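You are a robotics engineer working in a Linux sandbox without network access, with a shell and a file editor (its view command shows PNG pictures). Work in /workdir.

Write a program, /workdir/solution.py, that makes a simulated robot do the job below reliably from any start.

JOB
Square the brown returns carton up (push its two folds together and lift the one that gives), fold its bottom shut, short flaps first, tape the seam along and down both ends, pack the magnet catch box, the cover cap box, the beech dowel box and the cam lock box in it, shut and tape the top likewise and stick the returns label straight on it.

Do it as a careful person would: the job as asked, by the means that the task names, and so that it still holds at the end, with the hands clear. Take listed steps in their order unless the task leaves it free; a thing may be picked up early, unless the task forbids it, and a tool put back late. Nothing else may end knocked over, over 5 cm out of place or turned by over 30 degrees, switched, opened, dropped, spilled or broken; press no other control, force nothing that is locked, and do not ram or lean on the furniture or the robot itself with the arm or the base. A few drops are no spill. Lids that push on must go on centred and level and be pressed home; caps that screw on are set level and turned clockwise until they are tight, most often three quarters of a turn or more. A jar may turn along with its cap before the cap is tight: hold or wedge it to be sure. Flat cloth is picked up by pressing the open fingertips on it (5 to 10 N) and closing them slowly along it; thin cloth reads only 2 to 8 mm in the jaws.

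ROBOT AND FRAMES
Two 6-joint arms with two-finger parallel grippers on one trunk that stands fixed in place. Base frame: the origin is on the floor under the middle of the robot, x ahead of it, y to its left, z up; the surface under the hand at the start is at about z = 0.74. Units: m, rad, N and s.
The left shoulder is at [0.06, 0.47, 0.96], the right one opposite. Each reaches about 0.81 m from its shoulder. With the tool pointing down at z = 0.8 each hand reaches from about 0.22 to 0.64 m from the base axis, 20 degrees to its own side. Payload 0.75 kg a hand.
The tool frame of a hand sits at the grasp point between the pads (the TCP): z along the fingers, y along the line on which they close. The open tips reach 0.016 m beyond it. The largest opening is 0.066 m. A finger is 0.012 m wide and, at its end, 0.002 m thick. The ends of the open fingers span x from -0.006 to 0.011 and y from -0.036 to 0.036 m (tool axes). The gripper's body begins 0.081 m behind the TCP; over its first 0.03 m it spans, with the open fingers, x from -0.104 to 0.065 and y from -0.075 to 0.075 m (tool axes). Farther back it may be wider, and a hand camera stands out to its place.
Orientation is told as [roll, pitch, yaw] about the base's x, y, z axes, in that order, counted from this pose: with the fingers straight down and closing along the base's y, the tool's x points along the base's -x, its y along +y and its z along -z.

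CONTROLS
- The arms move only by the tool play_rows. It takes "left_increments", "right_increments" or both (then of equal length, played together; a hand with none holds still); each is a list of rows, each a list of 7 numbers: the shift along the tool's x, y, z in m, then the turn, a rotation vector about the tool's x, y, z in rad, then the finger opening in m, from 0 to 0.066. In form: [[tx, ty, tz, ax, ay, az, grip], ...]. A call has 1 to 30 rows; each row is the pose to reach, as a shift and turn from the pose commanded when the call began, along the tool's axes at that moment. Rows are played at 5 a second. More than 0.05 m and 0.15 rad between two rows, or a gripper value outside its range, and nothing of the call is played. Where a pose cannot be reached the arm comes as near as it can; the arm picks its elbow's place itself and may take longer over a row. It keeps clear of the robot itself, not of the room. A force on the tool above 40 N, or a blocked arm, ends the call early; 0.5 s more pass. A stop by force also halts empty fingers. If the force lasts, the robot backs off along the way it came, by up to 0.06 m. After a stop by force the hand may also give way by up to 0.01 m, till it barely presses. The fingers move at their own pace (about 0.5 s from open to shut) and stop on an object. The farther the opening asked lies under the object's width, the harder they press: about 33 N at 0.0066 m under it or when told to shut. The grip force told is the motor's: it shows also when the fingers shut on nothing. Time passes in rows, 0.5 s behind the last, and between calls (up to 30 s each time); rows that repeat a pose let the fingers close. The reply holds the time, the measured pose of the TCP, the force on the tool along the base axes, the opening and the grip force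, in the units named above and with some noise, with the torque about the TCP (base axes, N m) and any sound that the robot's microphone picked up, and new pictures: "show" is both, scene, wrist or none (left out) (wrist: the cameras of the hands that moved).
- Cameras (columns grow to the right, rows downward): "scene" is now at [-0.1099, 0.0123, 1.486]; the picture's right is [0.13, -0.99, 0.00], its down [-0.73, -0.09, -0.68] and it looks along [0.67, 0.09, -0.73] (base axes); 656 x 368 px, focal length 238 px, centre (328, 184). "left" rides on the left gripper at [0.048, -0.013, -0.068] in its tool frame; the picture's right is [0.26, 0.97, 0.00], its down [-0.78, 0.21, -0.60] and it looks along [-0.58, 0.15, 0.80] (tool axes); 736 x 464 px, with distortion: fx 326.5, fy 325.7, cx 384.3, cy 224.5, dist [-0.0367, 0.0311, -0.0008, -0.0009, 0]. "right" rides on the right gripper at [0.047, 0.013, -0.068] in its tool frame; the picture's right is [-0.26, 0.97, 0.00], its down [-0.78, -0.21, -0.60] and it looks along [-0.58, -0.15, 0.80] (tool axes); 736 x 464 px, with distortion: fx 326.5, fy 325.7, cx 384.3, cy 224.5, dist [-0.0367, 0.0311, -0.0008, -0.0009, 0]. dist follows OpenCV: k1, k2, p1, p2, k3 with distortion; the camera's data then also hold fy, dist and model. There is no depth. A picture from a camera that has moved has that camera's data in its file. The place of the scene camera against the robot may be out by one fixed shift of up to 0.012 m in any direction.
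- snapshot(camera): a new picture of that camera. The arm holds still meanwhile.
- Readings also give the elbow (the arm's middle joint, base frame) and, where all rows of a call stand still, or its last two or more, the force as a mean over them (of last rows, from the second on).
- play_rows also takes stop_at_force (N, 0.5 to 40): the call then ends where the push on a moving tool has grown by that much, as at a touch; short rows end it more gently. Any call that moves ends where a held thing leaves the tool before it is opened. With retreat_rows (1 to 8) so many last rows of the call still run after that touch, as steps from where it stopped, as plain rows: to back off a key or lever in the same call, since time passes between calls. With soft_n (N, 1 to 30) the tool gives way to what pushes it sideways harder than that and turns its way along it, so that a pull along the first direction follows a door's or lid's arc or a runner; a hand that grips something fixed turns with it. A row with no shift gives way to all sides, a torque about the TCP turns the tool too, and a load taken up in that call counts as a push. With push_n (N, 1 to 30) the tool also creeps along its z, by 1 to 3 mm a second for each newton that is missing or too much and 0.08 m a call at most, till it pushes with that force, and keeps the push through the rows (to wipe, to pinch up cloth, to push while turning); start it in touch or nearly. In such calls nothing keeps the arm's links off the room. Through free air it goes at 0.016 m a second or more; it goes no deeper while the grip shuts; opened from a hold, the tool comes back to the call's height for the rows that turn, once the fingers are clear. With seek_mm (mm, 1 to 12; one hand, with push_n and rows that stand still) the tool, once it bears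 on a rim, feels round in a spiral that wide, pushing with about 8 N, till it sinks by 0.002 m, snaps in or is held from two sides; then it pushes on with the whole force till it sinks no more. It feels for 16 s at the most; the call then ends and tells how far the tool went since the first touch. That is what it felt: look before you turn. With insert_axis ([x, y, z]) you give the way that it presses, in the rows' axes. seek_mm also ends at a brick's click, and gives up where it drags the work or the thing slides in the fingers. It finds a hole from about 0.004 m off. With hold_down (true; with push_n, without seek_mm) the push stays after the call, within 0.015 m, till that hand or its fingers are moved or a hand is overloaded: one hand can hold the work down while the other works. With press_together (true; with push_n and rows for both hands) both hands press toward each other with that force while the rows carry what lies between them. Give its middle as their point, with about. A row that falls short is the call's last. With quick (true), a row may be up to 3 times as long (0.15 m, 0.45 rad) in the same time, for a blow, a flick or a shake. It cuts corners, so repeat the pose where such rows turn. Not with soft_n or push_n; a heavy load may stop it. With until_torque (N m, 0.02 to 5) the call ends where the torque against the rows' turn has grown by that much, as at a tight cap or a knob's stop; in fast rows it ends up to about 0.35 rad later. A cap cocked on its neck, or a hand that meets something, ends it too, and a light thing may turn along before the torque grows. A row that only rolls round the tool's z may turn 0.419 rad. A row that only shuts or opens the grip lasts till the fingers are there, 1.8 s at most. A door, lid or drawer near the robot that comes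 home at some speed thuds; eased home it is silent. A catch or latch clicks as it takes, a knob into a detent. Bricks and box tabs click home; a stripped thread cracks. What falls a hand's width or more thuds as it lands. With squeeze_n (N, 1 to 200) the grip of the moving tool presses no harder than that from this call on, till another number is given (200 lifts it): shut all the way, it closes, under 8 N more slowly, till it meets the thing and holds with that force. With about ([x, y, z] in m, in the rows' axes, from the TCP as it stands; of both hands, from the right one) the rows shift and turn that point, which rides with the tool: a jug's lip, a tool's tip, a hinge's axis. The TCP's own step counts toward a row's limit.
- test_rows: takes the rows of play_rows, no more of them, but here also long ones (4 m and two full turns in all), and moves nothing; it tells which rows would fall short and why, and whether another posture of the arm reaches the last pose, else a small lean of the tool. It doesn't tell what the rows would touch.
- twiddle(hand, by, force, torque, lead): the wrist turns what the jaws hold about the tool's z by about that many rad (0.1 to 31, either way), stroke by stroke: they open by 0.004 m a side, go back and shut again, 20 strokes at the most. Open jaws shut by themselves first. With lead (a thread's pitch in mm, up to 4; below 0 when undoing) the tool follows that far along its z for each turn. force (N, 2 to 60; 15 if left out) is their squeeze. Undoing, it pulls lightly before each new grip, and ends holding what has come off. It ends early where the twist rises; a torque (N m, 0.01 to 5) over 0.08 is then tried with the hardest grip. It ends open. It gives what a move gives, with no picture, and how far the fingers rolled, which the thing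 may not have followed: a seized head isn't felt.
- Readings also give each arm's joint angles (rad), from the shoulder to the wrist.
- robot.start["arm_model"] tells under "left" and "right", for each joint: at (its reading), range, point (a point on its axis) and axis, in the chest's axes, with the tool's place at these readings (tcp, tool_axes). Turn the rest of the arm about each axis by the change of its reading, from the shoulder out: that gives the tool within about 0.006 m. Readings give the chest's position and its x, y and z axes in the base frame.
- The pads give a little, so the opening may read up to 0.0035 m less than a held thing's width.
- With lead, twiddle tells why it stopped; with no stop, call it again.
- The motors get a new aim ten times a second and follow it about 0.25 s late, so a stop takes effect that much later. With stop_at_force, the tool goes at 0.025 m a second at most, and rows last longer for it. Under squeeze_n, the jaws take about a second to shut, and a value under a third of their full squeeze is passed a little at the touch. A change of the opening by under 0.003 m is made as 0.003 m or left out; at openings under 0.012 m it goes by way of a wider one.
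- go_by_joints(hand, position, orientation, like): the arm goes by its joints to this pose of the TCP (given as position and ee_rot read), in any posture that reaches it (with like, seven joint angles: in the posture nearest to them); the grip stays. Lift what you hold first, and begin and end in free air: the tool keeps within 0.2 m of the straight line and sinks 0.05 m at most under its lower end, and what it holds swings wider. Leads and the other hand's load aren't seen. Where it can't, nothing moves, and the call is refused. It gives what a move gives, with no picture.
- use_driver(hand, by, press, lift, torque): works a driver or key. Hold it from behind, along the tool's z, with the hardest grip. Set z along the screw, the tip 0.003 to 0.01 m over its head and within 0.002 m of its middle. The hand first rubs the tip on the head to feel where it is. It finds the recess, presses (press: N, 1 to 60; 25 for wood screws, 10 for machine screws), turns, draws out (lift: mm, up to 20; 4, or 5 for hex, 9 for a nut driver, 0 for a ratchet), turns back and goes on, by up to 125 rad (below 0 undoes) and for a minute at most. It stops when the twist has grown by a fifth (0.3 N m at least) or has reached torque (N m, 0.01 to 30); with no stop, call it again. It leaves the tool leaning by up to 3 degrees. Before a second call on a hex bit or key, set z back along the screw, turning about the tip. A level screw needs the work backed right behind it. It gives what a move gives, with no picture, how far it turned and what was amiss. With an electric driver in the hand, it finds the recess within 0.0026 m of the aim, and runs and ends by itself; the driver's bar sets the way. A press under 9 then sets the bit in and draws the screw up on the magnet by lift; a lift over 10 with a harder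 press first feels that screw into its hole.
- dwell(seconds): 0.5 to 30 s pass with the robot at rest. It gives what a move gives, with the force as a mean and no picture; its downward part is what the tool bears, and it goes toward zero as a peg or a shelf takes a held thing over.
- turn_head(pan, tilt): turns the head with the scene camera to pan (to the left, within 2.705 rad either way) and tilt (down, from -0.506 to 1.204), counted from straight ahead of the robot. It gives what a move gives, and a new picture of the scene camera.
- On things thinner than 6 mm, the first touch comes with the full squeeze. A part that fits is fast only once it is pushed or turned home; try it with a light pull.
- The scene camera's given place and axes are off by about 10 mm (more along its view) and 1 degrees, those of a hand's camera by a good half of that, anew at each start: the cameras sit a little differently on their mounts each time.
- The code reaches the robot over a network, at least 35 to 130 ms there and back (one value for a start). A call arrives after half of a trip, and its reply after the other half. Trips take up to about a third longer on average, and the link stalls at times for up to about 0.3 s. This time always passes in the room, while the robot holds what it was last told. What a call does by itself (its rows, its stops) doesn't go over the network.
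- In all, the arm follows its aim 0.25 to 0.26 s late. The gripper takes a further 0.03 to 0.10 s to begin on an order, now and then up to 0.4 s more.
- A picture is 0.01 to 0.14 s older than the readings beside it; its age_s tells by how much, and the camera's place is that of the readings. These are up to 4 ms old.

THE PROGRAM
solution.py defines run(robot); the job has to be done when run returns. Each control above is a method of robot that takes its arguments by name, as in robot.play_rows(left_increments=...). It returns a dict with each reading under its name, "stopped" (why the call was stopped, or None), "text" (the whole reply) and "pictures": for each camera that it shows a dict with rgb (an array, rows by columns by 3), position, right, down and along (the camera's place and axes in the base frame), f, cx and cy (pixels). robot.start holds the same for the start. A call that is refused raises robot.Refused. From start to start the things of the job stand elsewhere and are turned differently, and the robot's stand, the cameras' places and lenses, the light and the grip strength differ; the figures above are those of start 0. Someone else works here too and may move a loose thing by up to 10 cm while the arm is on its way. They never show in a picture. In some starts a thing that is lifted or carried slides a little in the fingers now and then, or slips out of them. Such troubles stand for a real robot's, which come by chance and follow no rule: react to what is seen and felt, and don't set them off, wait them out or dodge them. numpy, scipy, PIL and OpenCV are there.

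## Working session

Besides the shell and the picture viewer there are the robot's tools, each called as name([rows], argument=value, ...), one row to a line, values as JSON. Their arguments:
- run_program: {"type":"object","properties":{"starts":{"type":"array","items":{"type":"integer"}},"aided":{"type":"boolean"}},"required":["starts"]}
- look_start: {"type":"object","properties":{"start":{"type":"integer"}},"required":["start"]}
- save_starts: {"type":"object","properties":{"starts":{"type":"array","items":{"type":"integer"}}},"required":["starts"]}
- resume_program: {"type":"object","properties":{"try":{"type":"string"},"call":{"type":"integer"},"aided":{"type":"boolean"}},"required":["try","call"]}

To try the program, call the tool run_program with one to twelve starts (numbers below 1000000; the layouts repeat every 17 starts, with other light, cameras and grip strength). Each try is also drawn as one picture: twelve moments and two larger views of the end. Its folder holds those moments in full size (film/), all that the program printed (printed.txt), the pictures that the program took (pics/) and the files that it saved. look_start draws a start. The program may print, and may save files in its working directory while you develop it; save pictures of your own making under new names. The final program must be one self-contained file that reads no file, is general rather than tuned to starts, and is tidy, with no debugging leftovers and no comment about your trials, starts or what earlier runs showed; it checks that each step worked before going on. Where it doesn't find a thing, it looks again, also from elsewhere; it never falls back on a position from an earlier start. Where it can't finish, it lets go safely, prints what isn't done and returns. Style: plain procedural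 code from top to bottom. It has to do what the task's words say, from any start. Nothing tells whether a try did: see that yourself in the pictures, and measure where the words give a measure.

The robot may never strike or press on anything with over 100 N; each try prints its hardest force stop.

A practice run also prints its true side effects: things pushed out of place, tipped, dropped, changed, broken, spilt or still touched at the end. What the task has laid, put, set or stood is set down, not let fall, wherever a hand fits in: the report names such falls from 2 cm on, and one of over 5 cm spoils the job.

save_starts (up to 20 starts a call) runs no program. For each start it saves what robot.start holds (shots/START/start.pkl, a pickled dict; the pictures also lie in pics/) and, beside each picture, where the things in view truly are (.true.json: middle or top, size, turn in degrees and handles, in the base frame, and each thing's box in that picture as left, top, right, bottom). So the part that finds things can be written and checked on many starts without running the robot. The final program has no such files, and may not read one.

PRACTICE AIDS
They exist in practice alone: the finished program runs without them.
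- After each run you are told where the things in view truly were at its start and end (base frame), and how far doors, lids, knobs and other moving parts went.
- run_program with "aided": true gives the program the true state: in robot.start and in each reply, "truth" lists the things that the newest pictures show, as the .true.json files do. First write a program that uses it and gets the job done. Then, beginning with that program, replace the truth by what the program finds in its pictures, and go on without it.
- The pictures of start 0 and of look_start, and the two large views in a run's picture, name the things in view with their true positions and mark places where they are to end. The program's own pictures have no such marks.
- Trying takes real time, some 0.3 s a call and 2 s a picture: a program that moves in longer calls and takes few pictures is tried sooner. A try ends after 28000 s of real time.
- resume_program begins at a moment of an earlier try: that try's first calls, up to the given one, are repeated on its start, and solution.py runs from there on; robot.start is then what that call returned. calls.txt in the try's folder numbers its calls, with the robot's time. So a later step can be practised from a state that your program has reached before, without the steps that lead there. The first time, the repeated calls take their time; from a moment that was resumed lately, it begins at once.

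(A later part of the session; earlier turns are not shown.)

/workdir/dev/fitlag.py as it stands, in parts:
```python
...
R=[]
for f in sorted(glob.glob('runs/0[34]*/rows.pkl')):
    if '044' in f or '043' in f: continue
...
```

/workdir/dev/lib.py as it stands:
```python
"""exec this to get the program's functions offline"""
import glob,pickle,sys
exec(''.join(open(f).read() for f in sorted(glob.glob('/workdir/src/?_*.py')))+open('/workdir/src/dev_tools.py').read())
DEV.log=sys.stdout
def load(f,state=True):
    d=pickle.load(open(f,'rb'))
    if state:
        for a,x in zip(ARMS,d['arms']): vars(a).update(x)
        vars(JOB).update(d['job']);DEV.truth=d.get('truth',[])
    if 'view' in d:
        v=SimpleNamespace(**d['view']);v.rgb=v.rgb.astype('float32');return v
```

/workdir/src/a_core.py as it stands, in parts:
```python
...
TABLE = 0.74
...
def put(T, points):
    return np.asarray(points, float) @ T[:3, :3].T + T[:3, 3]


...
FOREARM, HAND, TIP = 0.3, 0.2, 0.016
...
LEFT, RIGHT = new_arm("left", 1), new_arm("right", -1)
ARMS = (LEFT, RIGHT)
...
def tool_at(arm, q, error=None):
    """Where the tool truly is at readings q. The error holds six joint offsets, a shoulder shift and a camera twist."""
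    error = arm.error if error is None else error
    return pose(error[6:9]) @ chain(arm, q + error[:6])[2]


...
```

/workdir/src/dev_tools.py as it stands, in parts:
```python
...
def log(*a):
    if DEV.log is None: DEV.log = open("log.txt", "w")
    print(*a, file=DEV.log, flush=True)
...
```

```bash
cd /workdir && cat src/h_pack.py src/i_label.py
```

```text
# ---------------------------------------------------------------- packing

# A box's frame lies under its middle, with x along its length. On its top is a white sticker with a coloured count.
BOX, STICKER, BOARD = vec(0.072, 0.048, 0.036), vec(0.0284, 0.0151), vec(0.2, 0.19, 0.009)
BOX_LOW, BOX_HIGH = BOX * (-0.5, -0.5, 0), BOX * (0.5, 0.5, 1)
BOX_GRIP = fingers((0, 0, BOX[2] - 0.012), 0, 18)
BOX_INKS = {"magnet catch box": (0.8, -0.33, -0.47), "cover cap box": (-0.7, 0.0, 0.7),
            "beech dowel box": (-0.5, 0.8, -0.3), "cam lock box": (0.6, 0.2, -0.8)}
FLOOR = 0.007

# The boxes lie two by two about the carton's middle, where the short flaps can swing down past them.
SLOTS = [(-1, -1), (1, -1), (-1, 1), (1, 1)]


def spot_board(view):
    """The pose of the board under the boxes, or None."""
    blue = hue(view) < 0.2
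    parts = [(~blue, within(BOARD / 2 - 0.003)), (blue, within(BOARD / 2 + 0.004, 0.016)), (~blue, within(BOARD / 2 - 0.02, 0.017))]
    (score, board), = spot(view, parts, (0.45, 0.22), 0.3, TABLE + BOARD[2], 0.004, range(-90, 90, 3))
    log("    board %.2f" % score, fmt(board[:2, 3], 1, 3), round(yaw_of(board)), (true("returns board") or {}).get("centre"), (true("returns board") or {}).get("yaw"))  #D
    return board if score > 0.8 else None


def board_blocks(board):
    return [block(board, (-0.1, -0.1, -BOARD[2]), (0.1, 0.1, 0))]


def note_board(board):
    JOB.board, JOB.blocks["board"] = board, board_blocks(board)


def find_board():
    for _ in range(3):
        view = look()
        board = spot_board(view)
        if board is not None:
            note_board(board)
            return view
        park(LEFT, RIGHT)
    raise Trouble("the board with the boxes is not to be seen")


def sight_board(view):
    """Fits the board's outline, and notes its pose where that fits well."""
    fits = [fit_rigid(view, hue(view), JOB.board @ spin(Z, turn), rectangle(-BOARD[:2] / 2, BOARD[:2] / 2),
                      (0.02, 0.02, 0.002, 0.003, 0.003, 0.1), 0.02, 0.15) for turn in (0, 90)]
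    board, share = max(fits, key=lambda each: each[1])
    log("    board fit %.2f" % share, fmt(board[:3, 3], 1, 3), round(yaw_of(board)))  #D
    if share > 0.6:
        note_board(on_table(*board[:2, 3], yaw_of(board)) @ shift(z=BOARD[2]))


def plan_board_drag(move_by):
    """The left hand's fingertips on the board, in the lane between the boxes."""
    boxes = [each for name in BOX_INKS for each in JOB.blocks.get(name, [])]
    stances = [fingers((0, 0, 0), heading, 3) for heading in range(-90, 270, 90)]
    stances = [T for T in stances if distance(put(JOB.board @ T, finger_points(0.05)), boxes) > 0.002]
    return best_plan(LEFT, [dragging_way(JOB.board, pose(move_by) @ JOB.board, T) for T in stances], obstacles(*BOX_INKS))


def drag_board(move_by):
    score, plan, posture = plan_board_drag(move_by)
    log("   board drag", fmt(move_by, 1000, 0), round(score, 2))  #D
    if score <= 0:
        raise Trouble("the left arm finds no way to move the board")
    LEFT.grip = 0.05
    swing(LEFT, raised(plan[0], 0.02), posture)
    drag([LEFT], [plan], 10)
    find_board()


def sight_box(view, box, sizes=(0.01, 0.01, 0.005, 0.004, 0.004, 0.2), reach=0.007, least=0.6):
    """Fits the sticker of a box. Gives the box's pose, or None."""
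    top, share = fit_rigid(view, -hue(view), box @ shift(z=BOX[2]), rectangle(-STICKER, STICKER), sizes, reach, 0.1)
    log("    box", fmt(twist_of(inverse(box) @ top @ shift(z=-BOX[2])), 1000), "%.2f" % share)  #D
    return top @ shift(z=-BOX[2]) if share > least else None


def ink_of(view, box):
    """The colour of the count on a box's sticker, against that of the name, which is black and takes more ink."""
    reach = STICKER * (0.8, 0.78)
    pixels = project(view, put(box, corners((*-reach, BOX[2]), (*reach, BOX[2]), 40)[::40])).reshape(40, 40, 2)
    colours = np.stack([np.nan_to_num(sample(view.rgb[..., k], pixels)) for k in range(3)], axis=-1)
    taken = np.percentile(colours, 80, axis=(0, 1)) - colours
    lines = [(half * (half.max(axis=-1, keepdims=True) > 15)).sum(axis=(0, 1)) + 1 for half in (taken[:, :19], taken[:, 21:])]
    count, name = sorted(lines, key=sum)
    log("     lines", count.round(), name.round())  #D
    return unit(name / name.sum() - count / count.sum() + 1e-9)


def boxes_in(view, centre, height):
    """The boxes that show with their tops at about a height."""
    tone = hue(view)
    parts = [((tone > 0.12) & (tone < 0.62), within(STICKER)), (tone > 0.7, within(STICKER + 0.001, 0.006))]
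    boxes = [sight_box(view, top @ shift(z=-BOX[2]), (0.01, 0.01, 0.008, 0.03, 0.03, 0.2), 0.004, 0.8)
             for score, top in spot(view, parts, centre, 0.22, height, 0.002, range(-90, 90, 6), 6) if score > 0.6]
    return [box for box in boxes if box is not None]


def apart(A, B):
    return np.linalg.norm((A - B)[:2, 3])


def in_carton(box):
    return "carton" in JOB.blocks and np.all(np.abs(put(inverse(JOB.stand), box[:3, 3])[:2]) < (LENGTH / 2, WIDTH / 2))


def survey_boxes(wanted, place):
    """Finds the boxes that are not yet packed, at least the wanted ones, and tells them apart by print and last place."""
    names, seen = [name for name in BOX_INKS if name not in JOB.packed], []
    for attempt in range(7):
        centre = (place, JOB.board[:3, 3])[attempt % 2][:2]
        view = look_at(LEFT, vec(*centre, TABLE + 0.04), 0.36, attempt)
        if view is None:
            continue
        sight_board(view)
        for box in boxes_in(view, centre, TABLE + BOX[2] + 0.008):
            log("    ink", fmt(ink_of(view, box), 1, 2), fmt(box[:3, 3], 1, 3))  #D
            same = [inks for other, inks in seen if apart(box, other) < 0.03]
            if not in_carton(box):
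                seen = [each for each in seen if apart(box, each[0]) >= 0.03] + [(box, sum(same, [ink_of(view, box)]))]
        fits = [[np.mean(inks, axis=0) @ unit(BOX_INKS[name]) + (name in JOB.boxes and apart(box, JOB.boxes[name]) < 0.012)
                 for box, inks in seen] for name in names]
        found = {names[row]: seen[column][0] for row, column in zip(*linear_sum_assignment(fits, maximize=True))}
        if len(found) == len(names) or (attempt > 2 and all(name in found for name in wanted)):
            for name, box in found.items():
                JOB.boxes[name], JOB.blocks[name] = box, [block(box, BOX_LOW, BOX_HIGH)]
            return
    raise Trouble("a box is not to be seen")


def way_into(stand, slot, tilt):
    """A box's poses from above the flaps to against a long wall, and down along it.

    It pushes the carton a little way, so that it is sure to lie against the wall: the two rows only just fit.
    """
    along, across = slot
    x, tilt = 0.033 * along, -along * tilt
    stops = [(0, 0.015, 0.195, 25), (0, 0.024, 0.11, 15), (0.3 * x, 0.028, 0.058, tilt), (x, 0.032, 0.054, tilt),
             (x, 0.046, 0.054, tilt), (x, 0.0455, 0.03, tilt), (x, 0.0455, FLOOR + 0.002, tilt)]
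    return [stand @ shift(x, across * y, z) @ spin(Y, tilted) @ spin(Z, 90 * across) for x, y, z, tilted in stops]


def plan_packing(stand, slot, hold=BOX_GRIP):
    return best_plan(LEFT, [[box @ hold for box in way_into(stand, slot, tilt)] for tilt in (8, 6, 11, 4)], FURNITURE)


def box_in_hand(hold):
    """The tool's pose in the frame of the box that it holds."""
    view = look(LEFT)
    if abs(LEFT.width - BOX[1]) > 0.005:
        raise Lost("the box is not between the fingers")
    tool = view.camera @ inverse(eye_in_tool(LEFT))
    box = sight_box(view, tool @ inverse(hold), (0.01, 0.002, 0.005, 0.02, 0.15, 0.03))
    return hold if box is None else inverse(box) @ tool


def spread_carton(stand):
    """The blocks of the carton as it stands for packing."""
    return carton_blocks(carton_at(stand, UPRIGHT), 0, np.array([(SPREAD, SPREAD, 0, 0), (90, 90, 90, 90)]))


def plan_picking(name, stand):
    """The way down to a box. The fingers may come a little askew, since they square the box as they shut."""
    plans = [[JOB.boxes[name] @ spin(Z, turn + twist) @ raised(BOX_GRIP, z) for z in (0.07, 0.03, 0)]
             for twist in (0, 5, -5, 9, -9) for turn in (0, 180)]
    return best_plan(LEFT, plans, obstacles("carton") + spread_carton(stand), 0.4)


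def pick_box(name, just_seen):
    """Glare may hide the sticker from close by; a box that was just seen twice in one place is then taken there."""
    score, plan, posture = plan_picking(name, JOB.stand)
    log("   picking", name, round(score, 2))  #D
    if score <= 0:
        raise Trouble(f"the left arm finds no way to the {name}")
    LEFT.grip = OPEN
    swing(LEFT, plan[0], posture)
    *stops, hold = (inverse(JOB.boxes[name]) @ T for T in plan)
    close_in(LEFT, JOB.boxes[name], hold, lambda view, box: either(sight_box(view, box), box if just_seen else None), stops)
    set_grip(LEFT, 0.0, squeeze_n=18)
    del JOB.blocks[name]
    LEFT.held, LEFT.load = put(inverse(BOX_GRIP), corners(BOX_LOW, BOX_HIGH)), (0.08, np.zeros(3))
    move(LEFT, raised(LEFT.goal, 0.06))
    return box_in_hand(BOX_GRIP)


def put_box(slot, hold):
    """Lowers the held box into its slot."""
    see_carton()
    score, plan, posture = plan_packing(JOB.stand, slot)
    log("   packing", round(score, 2))  #D
    if score <= 0:
        raise Trouble("the left arm finds no way into the carton")
    boxes = [T @ inverse(BOX_GRIP) for T in plan]
    swing(LEFT, plan[0], posture)
    move(LEFT, plan[1], boxes[2] @ hold, speed=0.08)
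    for farther in (0.0, 0.005, 0.01):
        hold, wall = box_in_hand(hold), pose(farther * slot[1] * JOB.stand[:3, 1])
        move(LEFT, boxes[3] @ hold, speed=0.04)
        settle(LEFT)
        move(LEFT, wall @ boxes[4] @ hold, speed=0.02)
        peek("wall")  #D
        move(LEFT, *[wall @ boxes[5] @ hold] * 2, speed=0.03)
        if (LEFT.pose @ inverse(box_in_hand(hold)) - boxes[5])[2, 3] < 0.007:
            break
        move(LEFT, boxes[3] @ hold, speed=0.04)
    else:
        raise Trouble("a box does not go down into the carton")
    move(LEFT, wall @ boxes[6] @ hold, speed=0.03)
    set_grip(LEFT, BOX[1] + 0.004)
    empty_hand(LEFT)
    move(LEFT, wall @ plan[5], plan[3], speed=0.05)
    move(LEFT, *plan[2::-1])


def pack_box(name, slot):
    steady = False
    for _ in range(6):
        try:
            put_box(slot, pick_box(name, steady))
            JOB.packed.append(name)
            return
        except Lost as why:
            log("   LOST", why)  #D
            before = JOB.boxes[name][:3, 3]
            place = LEFT.pose[:3, 3] if len(LEFT.held) else before
            empty_hand(LEFT)
            survey_boxes([name], place)
            steady = np.linalg.norm(JOB.boxes[name][:3, 3] - before) < 0.005
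    raise Trouble(f"the {name} cannot be held")


def plan_closing_up(stand, side):
    """The merit, plan, posture and arm for open fingers to push the two boxes at one end toward the middle."""
    end = stand @ spin(Z, 90 - 90 * side)
    stops = ((0.066, 0.2), (0.066, 0.12), (0.069, 0.052), (0.075, 0.036), (0.059, 0.036))
    plans = [[end @ fingers((x, 0, z), 0, *stance) for x, z in stops] for stance in ((25, 0), (22, 180))]
    return max(((*best_plan(arm, plans, FURNITURE), arm) for arm in ARMS), key=lambda each: each[0])


def close_up_boxes():
    """Pushes the boxes together, so that the short flaps can swing down past them."""
    for side in (1, -1):
        see_carton()
        score, plan, posture, arm = plan_closing_up(JOB.stand, side)
        log("   closing up", arm.name, round(score, 2))  #D
        if score <= 0:
            raise Trouble("the arms find no way into the carton")
        park(RIGHT if arm is LEFT else LEFT)
        arm.grip = OPEN
        swing(arm, plan[0], posture)
        move(arm, *plan[1:3], speed=0.08)
        settle(arm)
        move(arm, *plan[3:], plan[-1], speed=0.02)
        peek("closed", arm)  #D
        move(arm, *plan[2::-1], speed=0.1)
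        park(arm)


# ---------------------------------------------------------------- the label

# The label's frame lies at its middle, with x from the end that hangs over the feeder's edge to the other end.
LABEL, LABEL_HEIGHT = vec(0.057, 0.038), 0.075
FEEDER_LOW, FEEDER_HIGH = vec(-0.034, -0.06, -LABEL_HEIGHT), vec(0.086, 0.06, 0)


def spot_label(view, centre, half):
    """Likely poses of the label, to a centimetre, by its white paper on the dark feeder."""
    light = whiteness(view)
    level = 0.55 * np.percentile(light, 97)
    parts = [(light > level, within(LABEL - 0.003)), (light < level, within(LABEL + 0.002, 0.012)),
             (view.rgb.max(axis=-1) < 0.8 * level + 16, lambda u, v: within(LABEL + 0.002, 0.016)(u, v) & (u > -0.02))]
    found = spot(view, parts, centre, half, TABLE + LABEL_HEIGHT, 0.003, range(-75, 76, 3), 3)
    log("    label spot", [round(float(f[0]), 2) for f in found])  #D
    return [label for score, label in found if score > 0.75]


def sight_label(view, label, sizes=(0.01, 0.01, 0.002, 0.003, 0.003, 0.1), least=0.6):
    found, share = fit_rigid(view, whiteness(view), label, rectangle(-LABEL, LABEL), sizes, 0.006, 20)
    log("    label", fmt(twist_of(inverse(label) @ found), 1000), "%.2f" % share)  #D
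    return found if share > least else None


def find_label():
    JOB.label = find(RIGHT, "label", spot_label, sight_label, 0 * X, JOB.label)
    JOB.blocks["feeder"] = [block(JOB.label, FEEDER_LOW, FEEDER_HIGH)]


# The fingertips pinch the label this far from its middle. Held so, it hangs down from them at about this angle.
PINCH, DROOP = vec(0.013 - LABEL[0], 0, 0), 41


def pinch(label, roll, height=0.0):
    """The hand at the end of a label that lies with its far edge where it belongs, the end lifted by a height."""
    span = LABEL[0] - PINCH[0]
    return label @ fingers(PINCH + (span - math.sqrt(span ** 2 - height ** 2), 0, height), 0, 62, roll)


def label_place():
    """The label's place, lengthwise on the near long flap."""
    return rim() @ shift(0.005, 0.03, TOP + 0.001)


def plan_laying(roll):
    return merit(RIGHT, [raised(pinch(label_place(), roll, 0.065), 0.03), pinch(label_place(), roll)], obstacles("carton"))


def take_label():
    """Pinches the end that hangs over the feeder's edge, and peels the label off."""
    def way(roll):
        hold = pinch(JOB.label, roll)
        return [JOB.label @ shift(-0.04, 0, 0.012) @ inverse(JOB.label) @ hold, hold, pinch(JOB.label, roll, 0.075)]

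    rolls = sorted((90, -90), key=lambda roll: -min(plan_laying(roll)[0], merit(RIGHT, way(roll), obstacles("feeder"))[0]))
    plan, posture = choose(RIGHT, [way(rolls[0])], obstacles("feeder"), "the label")
    JOB.label_roll, RIGHT.grip = rolls[0], 0.024
    swing(RIGHT, plan[0], posture)
    move(RIGHT, blend(*plan[:2], 0.5), plan[1], speed=0.04)
    settle(RIGHT)
    set_grip(RIGHT, 0.0)
    move(RIGHT, *(pinch(JOB.label, rolls[0], height) for height in (0.02, 0.05, 0.075)), speed=0.03)
    move(RIGHT, raised(RIGHT.goal, 0.06), speed=0.06)


def dab(arm, place, force):
    move(arm, raised(place, 0.006), speed=0.06)
    move(arm, *[place] * 3, push=-force * Z)
    move(arm, raised(place, 0.008), push=0 * Z)


def plan_dabs(arm, label, places):
    """The fingertips side by side over the first of some places along the label, and then on each of them."""
    stops = [(places[0], 0, 0.09)] + [(x, 0, 0) for x in places]
    return choose(arm, [[label @ fingers(stop, 90 + 90 * arm.side, lean, roll) @ shift(-0.006 * math.cos(math.radians(roll)))
                         for stop in stops] for lean in (12, 20, 30) for roll in (180, 0, 168, 192)],
                  obstacles("carton"), "the label")


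def lay_label():
    """Sets the label's far edge down and lowers the rest. The left hand holds it while the right one lets go."""
    see_carton()
    label, roll = label_place(), JOB.label_roll
    hanging = JOB.label @ pose(PINCH + (0.024, 0, 0.065)) @ spin(Y, DROOP) @ pose(-PINCH)
    RIGHT.held = put(inverse(pinch(JOB.label, roll, 0.065)) @ hanging, corners((*-LABEL, -0.005), (*LABEL, 0.005)))
    score, posture = plan_laying(roll)
    log("   laying", round(score, 2))  #D
    if score <= 0:
        raise Trouble("the right arm finds no way to lay the label")
    swing(RIGHT, raised(pinch(label, roll, 0.065), 0.03), posture)
    move(RIGHT, raised(pinch(label, roll, 0.065), 0.012), speed=0.04)
    settle(RIGHT)
    plan, posture = plan_dabs(LEFT, label, (0.045, 0.03, 0.015))
    LEFT.grip = 0.04
    swing(LEFT, plan[0], posture)
    peek("hover"); peek("hover", LEFT)  #D
    move(RIGHT, *(pinch(label, roll, height) for height in (0.065, 0.055, 0.045, 0.035, 0.025, 0.015, 0.008)), speed=0.03)
    peek("laid"); peek("laid", LEFT); log(true("returns label"))  #D
    empty_hand(RIGHT)
    for place in plan[1:]:
        dab(LEFT, place, 5)
    move(LEFT, *[plan[-1]] * 4, push=-8 * Z)
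    set_grip(RIGHT, 0.008)
    peek("opened", LEFT)  #D
    move(RIGHT, pose(-0.03 * label[:3, 0]) @ RIGHT.goal, speed=0.02)
    peek("left", LEFT); log(true("returns label"))  #D
    move(RIGHT, pose(0.05 * Z - 0.02 * label[:3, 0]) @ RIGHT.goal)
    let_up()
    park(LEFT)


def press_label():
    """Presses the label down all along, from where it sticks to its loose end."""
    plan, posture = plan_dabs(RIGHT, label_place(), np.linspace(0.052, -0.052, 11))
    RIGHT.grip = 0.04
    swing(RIGHT, plan[0], posture)
    peek("before", RIGHT); log(true("returns label"))  #D
    for place in plan[1:]:
        dab(RIGHT, place, 5)
    move(RIGHT, raised(RIGHT.goal, 0.1))
    peek("done", RIGHT); log(true("returns label"))  #D
    park(RIGHT)
    peek("done")  #D
```

```bash
cd /workdir && dev/sm 076 200; for s in 0 3 8 14; do echo "== $s"; grep -E "TOUCH|SPAN|   B " runs/076_start$s/log.txt | cut -c1-130 | head -24; done
```

```text
## 076_start0: square_up call 71 t=129 real 136
 square_up: TROUBLE the carton does not stay square
 square_up: TROUBLE the carton does not stay square
 square_up: TROUBLE the carton does not stay square
 square_up:FAILED <run_path>.Trouble: the carton does not stay square ['line 2424, in dev_run', 'line 2326, in persist', 'line 2244, in square_up']
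## 076_start14: tape_seam call 264 t=462 real 555
 square_up: TROUBLE the carton does not stay square
 tape_seam: TROUBLE the tape does not stick to the carton
 tape_seam:FAILED <run_path>.Trouble: the tape does not stick to the carton ['line 2424, in dev_run', 'line 2326, in persist', 'line 1725, in tape_seam', 'line 1665, in anchor_tape']
## 076_start3: turn_upright call 294 t=508 real 686
 turn_upright: TROUBLE the carton has been moved
 turn_upright:FAILED <run_path>.Trouble: a pose is out of reach ['line 2331, in persist', 'line 2320, in back_off', 'line 815, in park', 'line 804, in swing', 'line 348, in follow', 'line 256, in send
## 076_start8: turn_on_side call 335 t=546 real 720
 square_up: TROUBLE the carton does not stay square
 turn_on_side: TROUBLE the carton is not to be seen as it should stand
 turn_on_side:FAILED <run_path>.Trouble: a pose is out of reach ['line 2331, in persist', 'line 2320, in back_off', 'line 815, in park', 'line 804, in swing', 'line 348, in follow', 'line 256, in send
== 0
   TOUCH [np.float64(-0.2), np.float64(0.1)]
   SPAN 361.2 [1.0 -0.7 0.3] [4.4 0.2 1.4]
   B 10 h 6 shrunk 0.7 [0.5 -0.8 1.1] [2.3 0.5 2.1] F [1 9 -1] [6 -8 -1]
   B 14 h 14 shrunk 21.9 [-10.8 -10.8 1.7] [-3.7 11.1 2.8] F [-1 -0 -4] [7 1 -6]
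   TOUCH [np.float64(0.7), np.float64(-0.4)]
   SPAN 362.7 [1.8 1.2 -1.2] [1.5 0.0 -1.3]
   B 10 h 4 shrunk -0.2 [0.0 1.0 -1.4] [-0.7 -0.3 -1.1] F [2 8 -3] [5 -9 -3]
   B 14 h 14 shrunk 22.1 [-11.6 -10.7 0.7] [-3.7 10.2 2.6] F [-0 1 -3] [4 1 -6]
   TOUCH [np.float64(0.5), np.float64(-0.1)]
   SPAN 362.0 [2.0 2.8 -0.4] [2.6 -0.1 -0.7]
   B 10 h 4 shrunk -0.3 [0.6 2.0 -0.7] [-0.4 -1.2 -0.8] F [4 10 -3] [4 -9 -5]
   B 14 h 14 shrunk 23.5 [-11.5 -12.0 2.1] [-2.6 9.0 3.4] F [1 2 -4] [4 1 -6]
== 3
   TOUCH [np.float64(0.3), np.float64(0.5)]
   SPAN 364.3 [2.3 2.6 0.3] [3.0 0.0 -1.5]
   B 10 h 4 shrunk 0.7 [-1.9 1.3 -0.5] [0.0 -0.7 -1.5] F [1 12 -2] [5 -9 -6]
   B 14 h 12 shrunk 1.1 [-0.9 0.7 0.9] [1.4 -0.2 -0.2] F [1 15 -3] [6 -13 -7]
   B 16 h 24 shrunk 1.9 [-1.8 -0.8 1.1] [-0.4 -0.5 0.5] F [1 15 -3] [2 -14 -5]
   B 18 h 40 shrunk 5.1 [-2.7 -2.6 1.6] [-0.7 1.6 1.4] F [-2 18 -4] [1 -15 -3]
   B 18 h 56 shrunk 8.5 [-2.9 -3.6 2.1] [0.1 3.0 3.1] F [1 15 -4] [-2 -14 -2]
== 8
   TOUCH [np.float64(2.1), np.float64(1.4)]
   SPAN 365.4 [2.1 6.4 -1.0] [3.8 -0.4 -0.7]
   B 10 h 5 shrunk 0.9 [0.9 5.9 -1.0] [1.1 0.0 -0.2] F [-4 19 0] [2 -12 -2]
   B 14 h 12 shrunk 33.3 [-19.3 -14.1 2.5] [-1.6 9.9 2.5] F [-1 2 -2] [5 -0 -7]
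   TOUCH [np.float64(1.5), np.float64(1.4)]
   SPAN 364.7 [3.0 4.7 -0.3] [5.6 -0.9 1.5]
   B 10 h 6 shrunk 0.6 [3.4 4.2 0.3] [3.3 -0.5 1.9] F [2 12 -2] [3 -12 -1]
   B 14 h 11 shrunk 0.7 [2.5 3.6 0.6] [1.8 -1.1 -1.0] F [6 16 -3] [3 -17 -6]
   B 16 h 25 shrunk 1.2 [3.3 3.3 0.7] [1.6 0.2 0.6] F [8 13 -3] [3 -16 -6]
   B 18 h 40 shrunk 2.3 [2.3 2.6 0.7] [0.5 0.4 0.5] F [6 19 -3] [-7 -19 -4]
   B 18 h 55 shrunk 6.0 [0.5 0.8 1.1] [2.3 1.5 1.2] F [1 20 -4] [-5 -15 -3]
   B 20 h 65 shrunk 8.4 [0.9 -0.2 2.4] [1.7 1.6 2.8] F [7 17 -5] [-4 -16 -2]
== 14
   TOUCH [np.float64(5.0), np.float64(1.6)]
   SPAN 354.6 [4.4 6.7 -0.6] [4.3 -1.5 -1.3]
   B 10 h 5 shrunk 38.5 [-18.5 -17.3 2.6] [2.5 6.4 6.1] F [6 -4 -2] [2 0 -3]
   TOUCH [np.float64(-1.8), np.float64(1.0)]
   SPAN 362.5 [4.5 6.2 0.6] [2.6 -0.9 -1.7]
   B 10 h 7 shrunk 0.3 [3.3 6.4 1.3] [1.8 -0.7 1.0] F [0 17 -1] [-2 -10 -7]
   B 14 h 15 shrunk 0.4 [3.5 5.9 1.3] [1.9 -0.9 0.7] F [15 11 -0] [-2 -14 -5]
   B 16 h 29 shrunk 1.2 [3.6 6.0 1.2] [3.3 -0.1 2.2] F [16 11 -3] [-4 -14 -5]
   B 18 h 45 shrunk 4.0 [3.6 5.9 2.1] [7.4 0.5 4.8] F [-1 24 -1] [-7 -18 -2]
   B 18 h 62 shrunk 7.3 [3.9 5.7 2.1] [7.8 1.8 7.0] F [9 16 -3] [-4 -16 0]
```

```bash
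cd /workdir && grep -A40 "== square_up" runs/076_start0/log.txt | cut -c1-210 | head -60; ls runs/076_start0 | head -80; cat dev/u1.py
```

```text
== square_up call 71 t=129 real 136
  v031s_square_up t=129 K[0.393 -0.115 0.747] x[-0.04 1.00 0.01] z[1.00 0.04 0.00] phi=2.0 
flat score 0.73
   sight 187 0.07
    flat [0.384 -0.040] 2.3 misfit 1.1 ERR [-6.5 0.6]
   PLACE open the carton 0.25 (0.370 -0.054 98)
   places get at the carton's folds 0.26
    73 l p[0.379 0.079 0.825] e[-0.2 1.6 0.8] r[0.2 -0.0 -0.0] f[-6 6 2] w65.9 q[0.8 0.5 1.7 0.5 0.6 -1.1]
    74 r p[0.375 -0.307 0.826] e[0.0 0.3 0.9] r[-0.1 -0.2 0.0] f[1 -0 4] w15.3 q[0.1 0.2 2.2 0.8 0.8 -2.0]
  v032s_square_up t=137 K[0.393 -0.115 0.746] x[-0.04 1.00 0.00] z[1.00 0.04 0.00] phi=2.0 
   sight 187 0.09
    flat [0.384 -0.039] 2.3 misfit 1.3 ERR [-6.4 0.8]
    76 l p[0.379 0.070 0.750] e[0.1 -0.6 1.8] r[-0.1 0.2 -0.3] f[-6 6 3] w65.9 q[0.8 0.7 1.7 0.6 0.5 -1.3]
    76 r p[0.375 -0.301 0.749] e[1.0 -0.4 0.5] r[0.0 -0.3 0.2] f[-5 -2 4] w15.3 q[0.2 0.5 2.2 1.0 0.6 -2.3]
    77 l p[0.380 0.069 0.748] e[0.8 -1.0 2.1] r[-0.1 0.1 -0.2] f[-5 6 3] w65.9 q[0.8 0.7 1.7 0.6 0.5 -1.3]
    77 r p[0.376 -0.300 0.748] e[1.8 0.3 0.8] r[0.1 -0.5 0.2] f[-3 -1 4] w15.3 q[0.2 0.5 2.2 1.0 0.6 -2.3]
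    78 l p[0.380 0.069 0.747] e[0.8 -1.2 2.3] r[-0.2 0.1 -0.1] f[-4 5 4] w65.9 q[0.8 0.7 1.7 0.6 0.5 -1.3]
    78 r p[0.376 -0.300 0.746] e[1.4 0.2 0.6] r[0.1 -0.4 0.2] f[-5 -1 4] w15.3 q[0.2 0.5 2.2 1.0 0.6 -2.3]
    79 l p[0.381 0.069 0.747] e[1.5 -1.5 3.3] r[-0.3 -0.1 -0.2] f[-4 4 4] w65.9 q[0.8 0.7 1.7 0.6 0.5 -1.3]
    79 r p[0.376 -0.300 0.745] e[1.6 0.3 1.2] r[0.1 -0.5 0.2] f[-3 -1 4] w15.3 q[0.2 0.5 2.2 1.0 0.6 -2.3]
    80 r p[0.377 -0.300 0.746] e[3.0 0.5 3.1] r[0.2 -0.8 0.3] f[-8 -4 11] w16.0 q[0.2 0.5 2.2 1.0 0.6 -2.3]
    81 l p[0.381 0.069 0.745] e[1.2 -1.6 2.8] r[-0.1 -0.3 -0.3] f[-4 4 3] w65.9 q[0.8 0.7 1.7 0.6 0.5 -1.3]
   TOUCH [np.float64(-0.2), np.float64(0.1)]
    82 l p[0.380 0.070 0.744] e[1.0 -1.0 -0.3] r[0.1 0.0 0.1] f[7 -6 -2] w65.9 q[0.8 0.7 1.7 0.6 0.5 -1.3]
    82 r p[0.376 -0.300 0.750] e[1.2 -0.1 0.6] r[-0.3 -0.3 0.3] f[6 0 -5] w15.3 q[0.2 0.5 2.2 1.0 0.6 -2.3]
    83 r p[0.376 -0.297 0.750] e[1.6 -0.2 0.9] r[-0.1 -0.3 0.0] f[0 -2 -3] w15.3 q[0.2 0.5 2.2 1.0 0.6 -2.3]
    84 r p[0.377 -0.294 0.750] e[2.5 -0.3 0.9] r[-0.0 -0.6 -0.3] f[-1 -1 -0] w15.3 q[0.2 0.5 2.2 1.0 0.6 -2.3]
    85 r p[0.378 -0.293 0.751] e[3.5 -1.6 1.6] r[0.2 -0.8 -0.4] f[-3 -2 3] w15.3 q[0.2 0.5 2.2 1.0 0.6 -2.3]
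    86 r p[0.378 -0.292 0.751] e[3.9 -4.0 1.2] r[-0.2 -0.6 -0.7] f[-6 -6 5] w15.3 q[0.2 0.5 2.2 1.0 0.6 -2.3]
    87 r p[0.379 -0.291 0.751] e[4.7 -6.0 1.4] r[-0.4 -0.7 -0.6] f[-5 -11 8] w15.3 q[0.2 0.5 2.2 1.0 0.6 -2.3]
   SPAN 361.2 [1.0 -0.7 0.3] [4.4 0.2 1.4]
    88 l p[0.380 0.070 0.746] e[0.5 -0.8 1.1] r[0.2 -0.2 -0.4] f[1 9 -1] w65.9 q[0.8 0.7 1.7 0.6 0.5 -1.3]
    88 r p[0.376 -0.291 0.752] e[2.3 0.5 2.1] r[0.0 -0.2 -0.1] f[6 -8 -1] w15.5 q[0.2 0.5 2.2 1.0 0.6 -2.3]
   B 10 h 6 shrunk 0.7 [0.5 -0.8 1.1] [2.3 0.5 2.1] F [1 9 -1] [6 -8 -1]
  v033s_b t=149 K[0.392 -0.111 0.747] x[-0.02 1.00 0.01] z[1.00 0.02 0.00] phi=2.0 
    90 l p[0.368 0.060 0.746] e[-10.8 -10.8 1.7] r[-0.2 0.1 -1.5] f[-1 -0 -4] w65.9 q[0.8 0.7 1.7 0.6 0.5 -1.3]
    90 r p[0.370 -0.279 0.760] e[-3.7 11.1 2.8] r[0.6 0.0 1.5] f[7 1 -6] w15.3 q[0.2 0.4 2.2 1.0 0.6 -2.2]
   B 14 h 14 shrunk 21.9 [-10.8 -10.8 1.7] [-3.7 11.1 2.8] F [-1 -0 -4] [7 1 -6]
  v034s_b t=150 K[0.392 -0.122 0.746] x[-0.02 1.00 -0.00] z[1.00 0.02 0.00] phi=2.0 
    92 l p[0.376 0.047 0.762] e[-2.3 -15.0 13.3] r[-1.4 -1.4 -0.8] f[7 -5 -5] w65.9 q[0.8 0.7 1.7 0.6 0.5 -1.2]
    92 r p[0.369 -0.270 0.828] e[-4.8 7.6 -1.0] r[0.4 0.4 1.0] f[-1 0 -5] w15.3 q[0.3 0.2 2.2 0.8 0.8 -2.0]
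calls.txt
ck_calibrate.pkl
ck_look_round.pkl
ck_make_room.pkl
ck_square_up.pkl
film
film.png
log.txt
pics
printed.txt
rows.pkl
solution.py
v001s_.pkl
v002s_calibrate.pkl
v003l_calibrate.pkl
v004l_calibrate.pkl
v005l_calibrate.pkl
v006l_calibrate.pkl
v007l_calibrate.pkl
v008l_calibrate.pkl
v009l_calibrate.pkl
v010l_calibrate.pkl
v011l_calibrate.pkl
v012l_calibrate.pkl
v013r_calibrate.pkl
v014r_calibrate.pkl
v015r_calibrate.pkl
v016r_calibrate.pkl
v017r_calibrate.pkl
v018r_calibrate.pkl
v019r_calibrate.pkl
v020r_calibrate.pkl
v021r_calibrate.pkl
v022r_calibrate.pkl
v023s_calibrate.pkl
v024s_look_round.pkl
v025l_look_round.pkl
v026l_look_round.pkl
v027s_look_round.pkl
v028r_look_round.pkl
v029s_look_round.pkl
v030r_look_round.pkl
v031s_square_up.pkl
v032s_square_up.pkl
v033s_b.pkl
v034s_b.pkl
v035s_phi85.pkl
v036s_over.pkl
v037s_square_up.pkl
v038s_square_up.pkl
v039s_square_up.pkl
v040s_square_up.pkl
v041s_b.pkl
v042s_b.pkl
v043s_phi85.pkl
v044s_over.pkl
v045s_square_up.pkl
v046s_square_up.pkl
v047s_square_up.pkl
v048s_square_up.pkl
v049s_b.pkl
v050s_b.pkl
v051s_phi85.pkl
v052s_over.pkl
v053s_square_up.pkl
exec(open('/workdir/dev/lib.py').read())
ims=[]
for f in sys.argv[1:]:
    v=load(glob.glob(f)[0]);ims.append(v.rgb.astype('uint8'))
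while len(ims)%2: ims.append(ims[0]*0)
cv2.imwrite('/workdir/dev/v.png',np.vstack([np.hstack(ims[k:k+2]) for k in range(0,len(ims),2)])[...,::-1])
```

```bash
cd /workdir && for s in 0 8 14; do echo "== $s"; grep -E "TOUCH|SPAN|   B |s_b |s_square" runs/076_start$s/log.txt | cut -c1-120 | head -22; done
```

```text
== 0
  v031s_square_up t=129 K[0.393 -0.115 0.747] x[-0.04 1.00 0.01] z[1.00 0.04 0.00] phi=2.0 
  v032s_square_up t=137 K[0.393 -0.115 0.746] x[-0.04 1.00 0.00] z[1.00 0.04 0.00] phi=2.0 
   TOUCH [np.float64(-0.2), np.float64(0.1)]
   SPAN 361.2 [1.0 -0.7 0.3] [4.4 0.2 1.4]
   B 10 h 6 shrunk 0.7 [0.5 -0.8 1.1] [2.3 0.5 2.1] F [1 9 -1] [6 -8 -1]
  v033s_b t=149 K[0.392 -0.111 0.747] x[-0.02 1.00 0.01] z[1.00 0.02 0.00] phi=2.0 
   B 14 h 14 shrunk 21.9 [-10.8 -10.8 1.7] [-3.7 11.1 2.8] F [-1 -0 -4] [7 1 -6]
  v034s_b t=150 K[0.392 -0.122 0.746] x[-0.02 1.00 -0.00] z[1.00 0.02 0.00] phi=2.0 
  v037s_square_up t=181 K[0.393 -0.124 0.747] x[-0.02 1.00 0.01] z[1.00 0.02 0.00] phi=2.0 
  v038s_square_up t=192 K[0.393 -0.124 0.747] x[-0.02 1.00 0.01] z[1.00 0.02 0.00] phi=2.0 
  v039s_square_up t=192 K[0.393 -0.124 0.747] x[-0.02 1.00 0.01] z[1.00 0.02 0.00] phi=2.0 
  v040s_square_up t=198 K[0.393 -0.124 0.746] x[-0.01 1.00 0.00] z[1.00 0.01 -0.00] phi=2.0 
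   TOUCH [np.float64(0.7), np.float64(-0.4)]
   SPAN 362.7 [1.8 1.2 -1.2] [1.5 0.0 -1.3]
   B 10 h 4 shrunk -0.2 [0.0 1.0 -1.4] [-0.7 -0.3 -1.1] F [2 8 -3] [5 -9 -3]
  v041s_b t=212 K[0.393 -0.119 0.747] x[-0.01 1.00 0.00] z[1.00 0.01 0.00] phi=2.0 
   B 14 h 14 shrunk 22.1 [-11.6 -10.7 0.7] [-3.7 10.2 2.6] F [-0 1 -3] [4 1 -6]
  v042s_b t=213 K[0.390 -0.132 0.746] x[0.01 1.00 0.00] z[1.00 -0.01 0.00] phi=2.0 
  v045s_square_up t=244 K[0.385 -0.118 0.747] x[0.03 1.00 0.01] z[1.00 -0.03 0.00] phi=2.0 
  v046s_square_up t=255 K[0.385 -0.118 0.747] x[0.03 1.00 0.01] z[1.00 -0.03 0.00] phi=2.0 
  v047s_square_up t=255 K[0.385 -0.118 0.747] x[0.03 1.00 0.01] z[1.00 -0.03 0.00] phi=2.0 
  v048s_square_up t=263 K[0.385 -0.118 0.746] x[0.03 1.00 0.00] z[1.00 -0.03 0.00] phi=2.0 
== 8
  v039s_square_up t=149 K[0.394 -0.204 0.746] x[0.10 1.00 0.00] z[1.00 -0.10 -0.00] phi=2.0 
  v040s_square_up t=156 K[0.394 -0.204 0.746] x[0.10 1.00 0.00] z[1.00 -0.10 -0.00] phi=2.0 
   TOUCH [np.float64(2.1), np.float64(1.4)]
   SPAN 365.4 [2.1 6.4 -1.0] [3.8 -0.4 -0.7]
   B 10 h 5 shrunk 0.9 [0.9 5.9 -1.0] [1.1 0.0 -0.2] F [-4 19 0] [2 -12 -2]
  v041s_b t=170 K[0.395 -0.193 0.747] x[0.10 0.99 0.01] z[0.99 -0.10 0.00] phi=2.0 
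   B 14 h 12 shrunk 33.3 [-19.3 -14.1 2.5] [-1.6 9.9 2.5] F [-1 2 -2] [5 -0 -7]
  v042s_b t=171 K[0.392 -0.216 0.746] x[0.16 0.99 0.00] z[0.99 -0.16 -0.00] phi=2.0 
  v045s_square_up t=204 K[0.388 -0.200 0.746] x[0.17 0.99 0.00] z[0.99 -0.17 0.00] phi=2.0 
  v046s_square_up t=215 K[0.388 -0.200 0.746] x[0.17 0.99 0.00] z[0.99 -0.17 0.00] phi=2.0 
  v047s_square_up t=215 K[0.388 -0.200 0.746] x[0.17 0.99 0.00] z[0.99 -0.17 0.00] phi=2.0 
  v048s_square_up t=222 K[0.387 -0.200 0.746] x[0.17 0.99 0.00] z[0.99 -0.17 -0.00] phi=2.0 
   TOUCH [np.float64(1.5), np.float64(1.4)]
   SPAN 364.7 [3.0 4.7 -0.3] [5.6 -0.9 1.5]
   B 10 h 6 shrunk 0.6 [3.4 4.2 0.3] [3.3 -0.5 1.9] F [2 12 -2] [3 -12 -1]
  v049s_b t=234 K[0.390 -0.190 0.747] x[0.17 0.98 0.01] z[0.98 -0.17 -0.00] phi=2.0 
   B 14 h 11 shrunk 0.7 [2.5 3.6 0.6] [1.8 -1.1 -1.0] F [6 16 -3] [3 -17 -6]
  v050s_b t=236 K[0.389 -0.190 0.750] x[0.18 0.98 0.00] z[0.98 -0.18 0.01] phi=3.6 
   B 16 h 25 shrunk 1.2 [3.3 3.3 0.7] [1.6 0.2 0.6] F [8 13 -3] [3 -16 -6]
  v051s_b t=237 K[0.390 -0.190 0.757] x[0.18 0.98 0.01] z[0.98 -0.18 0.01] phi=8.9 
   B 18 h 40 shrunk 2.3 [2.3 2.6 0.7] [0.5 0.4 0.5] F [6 19 -3] [-7 -19 -4]
  v052s_b t=239 K[0.388 -0.190 0.764] x[0.18 0.98 0.01] z[0.98 -0.18 0.01] phi=15.3 
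== 14
  v040s_square_up t=204 K[0.415 -0.145 0.746] x[0.33 0.94 0.00] z[0.94 -0.33 -0.00] phi=2.0 
  v041s_square_up t=211 K[0.415 -0.145 0.746] x[0.33 0.94 0.00] z[0.94 -0.33 -0.00] phi=2.0 
   TOUCH [np.float64(5.0), np.float64(1.6)]
   SPAN 354.6 [4.4 6.7 -0.6] [4.3 -1.5 -1.3]
   B 10 h 5 shrunk 38.5 [-18.5 -17.3 2.6] [2.5 6.4 6.1] F [6 -4 -2] [2 0 -3]
  v042s_b t=230 K[0.432 -0.125 0.746] x[0.33 0.94 0.00] z[0.94 -0.33 -0.00] phi=2.0 
  v045s_square_up t=262 K[0.432 -0.128 0.746] x[0.34 0.94 0.00] z[0.94 -0.34 -0.00] phi=2.0 
  v046s_square_up t=273 K[0.432 -0.128 0.746] x[0.34 0.94 0.00] z[0.94 -0.34 -0.00] phi=2.0 
  v047s_square_up t=273 K[0.432 -0.128 0.746] x[0.34 0.94 0.00] z[0.94 -0.34 -0.00] phi=2.0 
  v048s_square_up t=281 K[0.432 -0.129 0.746] x[0.34 0.94 0.00] z[0.94 -0.34 -0.00] phi=2.0 
   TOUCH [np.float64(-1.8), np.float64(1.0)]
   SPAN 362.5 [4.5 6.2 0.6] [2.6 -0.9 -1.7]
   B 10 h 7 shrunk 0.3 [3.3 6.4 1.3] [1.8 -0.7 1.0] F [0 17 -1] [-2 -10 -7]
  v049s_b t=298 K[0.436 -0.116 0.748] x[0.34 0.94 0.01] z[0.94 -0.34 -0.00] phi=3.1 
   B 14 h 15 shrunk 0.4 [3.5 5.9 1.3] [1.9 -0.9 0.7] F [15 11 -0] [-2 -14 -5]
  v050s_b t=299 K[0.435 -0.116 0.752] x[0.35 0.94 0.00] z[0.94 -0.35 0.00] phi=6.2 
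   B 16 h 29 shrunk 1.2 [3.6 6.0 1.2] [3.3 -0.1 2.2] F [16 11 -3] [-4 -14 -5]
  v051s_b t=300 K[0.435 -0.115 0.759] x[0.35 0.94 0.01] z[0.94 -0.35 0.01] phi=11.3 
   B 18 h 45 shrunk 4.0 [3.6 5.9 2.1] [7.4 0.5 4.8] F [-1 24 -1] [-7 -18 -2]
  v052s_b t=302 K[0.436 -0.113 0.768] x[0.35 0.94 0.01] z[0.94 -0.35 0.01] phi=18.7 
   B 18 h 62 shrunk 7.3 [3.9 5.7 2.1] [7.8 1.8 7.0] F [9 16 -3] [-4 -16 0]
  v053s_b t=303 K[0.437 -0.110 0.777] x[0.35 0.94 0.01] z[0.94 -0.35 0.01] phi=25.9 
```

```bash
cd /workdir && python3 - <<'E'
exec(open('/workdir/dev/lib.py').read())
ims=[]
for f in ['runs/076_start0/v033s_b.pkl','runs/076_start0/v034s_b.pkl']:
    v=load(f); ims.append(cv2.resize(v.rgb.astype('uint8')[130:330,200:560],None,fx=3,fy=3,interpolation=cv2.INTER_CUBIC))
cv2.imwrite('dev/v.png',np.vstack(ims)[...,::-1])
E
```

```text
(no output)
```

```bash
cd /workdir && python3 - <<'E'
import re,pickle
exec(open('/workdir/dev/lib.py').read())
for s in (0,3,8,14):
    d=f'runs/076_start{s}'
    ck=pickle.load(open(d+'/ck_square_up.pkl','rb'))
    for a,x in zip(ARMS,ck['arms']): vars(a).update(x)
    rows=pickle.load(open(d+'/rows.pkl','rb'))
    L=open(d+'/log.txt').read().split('\n')
    last=None
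    for i,l in enumerate(L):
        m=re.match(r'    (\d+) [lr] p',l)
        if m: last=int(m.group(1))
        if 'TOUCH' in l:
            print('start',s,'touch call',last)
            for r in rows:
                if r[1]=='right' and last-2<=r[0]<=last+12:
                    T=tool_at(RIGHT,r[2]); G=tool_at(RIGHT,r[3])
                    print('   ',r[0],'%.1f'%(1000*(put(T,TIP*Z)[2]-TABLE)),'(%.1f)'%(1000*(put(G,TIP*Z)[2]-TABLE)),'y%.0f'%(1000*put(T,TIP*Z)[1]),'F%.0f/%.0f'%(r[5][1],r[5][2]),end=';')
            print()
E
```

```text
start 0 touch call 81
    79 5.3 (4.0) y-300 F-1/4;    80 5.6 (2.5) y-300 F-4/11;    82 10.1 (9.6) y-300 F0/-5;    83 10.5 (9.6) y-297 F-2/-3;    84 10.5 (9.6) y-294 F-1/-0;    85 11.2 (9.6) y-293 F-2/3;    86 10.8 (9.6) y-292 F-6/5;    87 10.9 (9.6) y-291 F-11/8;    88 11.7 (9.5) y-291 F-8/-1;    90 20.4 (17.5) y-279 F1/-6;    92 88.0 (89.0) y-270 F0/-5;    93 130.4 (132.6) y-232 F-1/-6;
start 0 touch call 128
    126 4.7 (4.0) y-309 F-3/11;    127 5.0 (2.5) y-309 F-8/18;    128 5.1 (1.0) y-309 F-7/19;    129 8.1 (9.1) y-310 F1/-6;    130 8.9 (9.1) y-307 F-1/-2;    131 10.0 (9.1) y-304 F-2/-0;    132 10.0 (9.1) y-302 F-3/1;    133 9.1 (9.1) y-300 F-6/4;    134 7.8 (9.1) y-300 F-8/3;    135 8.0 (9.1) y-300 F-9/-3;    137 19.8 (17.1) y-289 F1/-6;    139 87.9 (89.0) y-279 F-0/-6;    140 130.0 (132.6) y-250 F-0/-6;
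start 0 touch call 173
    171 7.2 (5.5) y-301 F-2/3;    172 5.1 (4.0) y-301 F-1/6;    173 5.4 (2.5) y-300 F-4/12;    174 10.1 (9.4) y-301 F1/-5;    175 10.4 (9.4) y-299 F-2/-1;    176 11.0 (9.4) y-296 F-2/2;    177 9.5 (9.4) y-294 F-4/5;    178 9.5 (9.4) y-293 F-5/4;    179 8.5 (9.4) y-291 F-7/4;    180 8.6 (9.4) y-290 F-9/4;    181 8.6 (9.4) y-291 F-9/-5;    183 21.0 (17.4) y-281 F1/-6;    185 89.5 (89.0) y-274 F1/-6;
start 3 touch call 101
    99 6.3 (5.5) y-280 F-1/4;    100 6.6 (4.0) y-280 F-2/8;    101 6.0 (2.5) y-280 F-5/16;    102 9.8 (10.0) y-280 F1/-6;    103 10.2 (10.0) y-278 F-1/-2;    104 11.0 (10.0) y-276 F-3/1;    105 10.4 (10.0) y-274 F-4/2;    106 9.5 (10.0) y-273 F-7/4;    107 8.5 (10.0) y-272 F-9/4;    108 8.5 (10.0) y-273 F-9/-6;    110 17.8 (18.0) y-273 F-13/-7;    112 30.5 (30.0) y-273 F-14/-5;
start 8 touch call 106
    104 7.0 (7.0) y-382 F-1/4;    105 6.9 (5.5) y-383 F-2/13;    106 6.9 (4.0) y-383 F-2/13;    107 9.6 (10.9) y-383 F1/-6;    108 10.0 (10.9) y-380 F-1/-6;    109 10.0 (10.9) y-377 F-2/-5;    110 9.7 (10.9) y-376 F-3/-2;    111 10.3 (10.9) y-374 F-5/-2;    112 10.1 (10.9) y-373 F-8/-1;    113 10.1 (10.9) y-371 F-10/-0;    114 10.7 (10.8) y-371 F-12/-2;    116 21.4 (18.8) y-360 F-0/-7;    118 87.0 (89.0) y-358 F-0/-7;
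start 8 touch call 151
    149 7.4 (7.0) y-376 F-1/4;    150 6.5 (5.5) y-376 F-1/7;    151 6.9 (4.0) y-375 F-4/13;    152 12.2 (10.9) y-375 F-0/-6;    153 12.2 (10.9) y-373 F-0/-3;    154 12.3 (10.9) y-370 F-1/-2;    155 12.1 (10.9) y-369 F-5/3;    156 12.1 (10.9) y-368 F-7/8;    157 12.4 (10.9) y-366 F-10/9;    158 12.4 (10.9) y-365 F-15/13;    159 12.8 (10.9) y-364 F-12/-1;    161 17.9 (18.9) y-365 F-17/-6;    163 31.5 (30.9) y-364 F-16/-6;
start 14 touch call 116
    114 7.1 (7.0) y-309 F-1/4;    115 7.2 (5.5) y-309 F-4/10;    116 7.2 (4.0) y-310 F-10/22;    117 11.1 (11.1) y-309 F0/-5;    118 12.4 (11.1) y-307 F-3/2;    119 11.2 (11.1) y-304 F-3/3;    120 11.7 (11.1) y-301 F-2/3;    121 10.8 (11.1) y-298 F-3/3;    122 10.3 (11.1) y-297 F-4/3;    123 9.5 (11.1) y-296 F-6/6;    124 9.8 (11.1) y-293 F-8/5;    125 9.4 (11.1) y-292 F-10/4;    126 9.6 (11.1) y-290 F-11/7;    127 9.8 (11.1) y-288 F-13/8;    128 17.4 (11.1) y-279 F0/-3;
start 14 touch call 167
    167 6.6 (2.5) y-293 F-13/29;    168 9.9 (10.5) y-293 F0/-4;    169 12.1 (10.5) y-289 F-3/2;    170 10.7 (10.5) y-287 F-3/3;    171 10.2 (10.5) y-286 F-4/3;    172 10.0 (10.5) y-283 F-5/3;    173 9.6 (10.5) y-282 F-7/4;    174 9.2 (10.5) y-280 F-8/4;    175 8.8 (10.5) y-279 F-9/4;    176 11.5 (10.5) y-278 F-10/-7;    178 19.2 (18.5) y-278 F-14/-5;
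```

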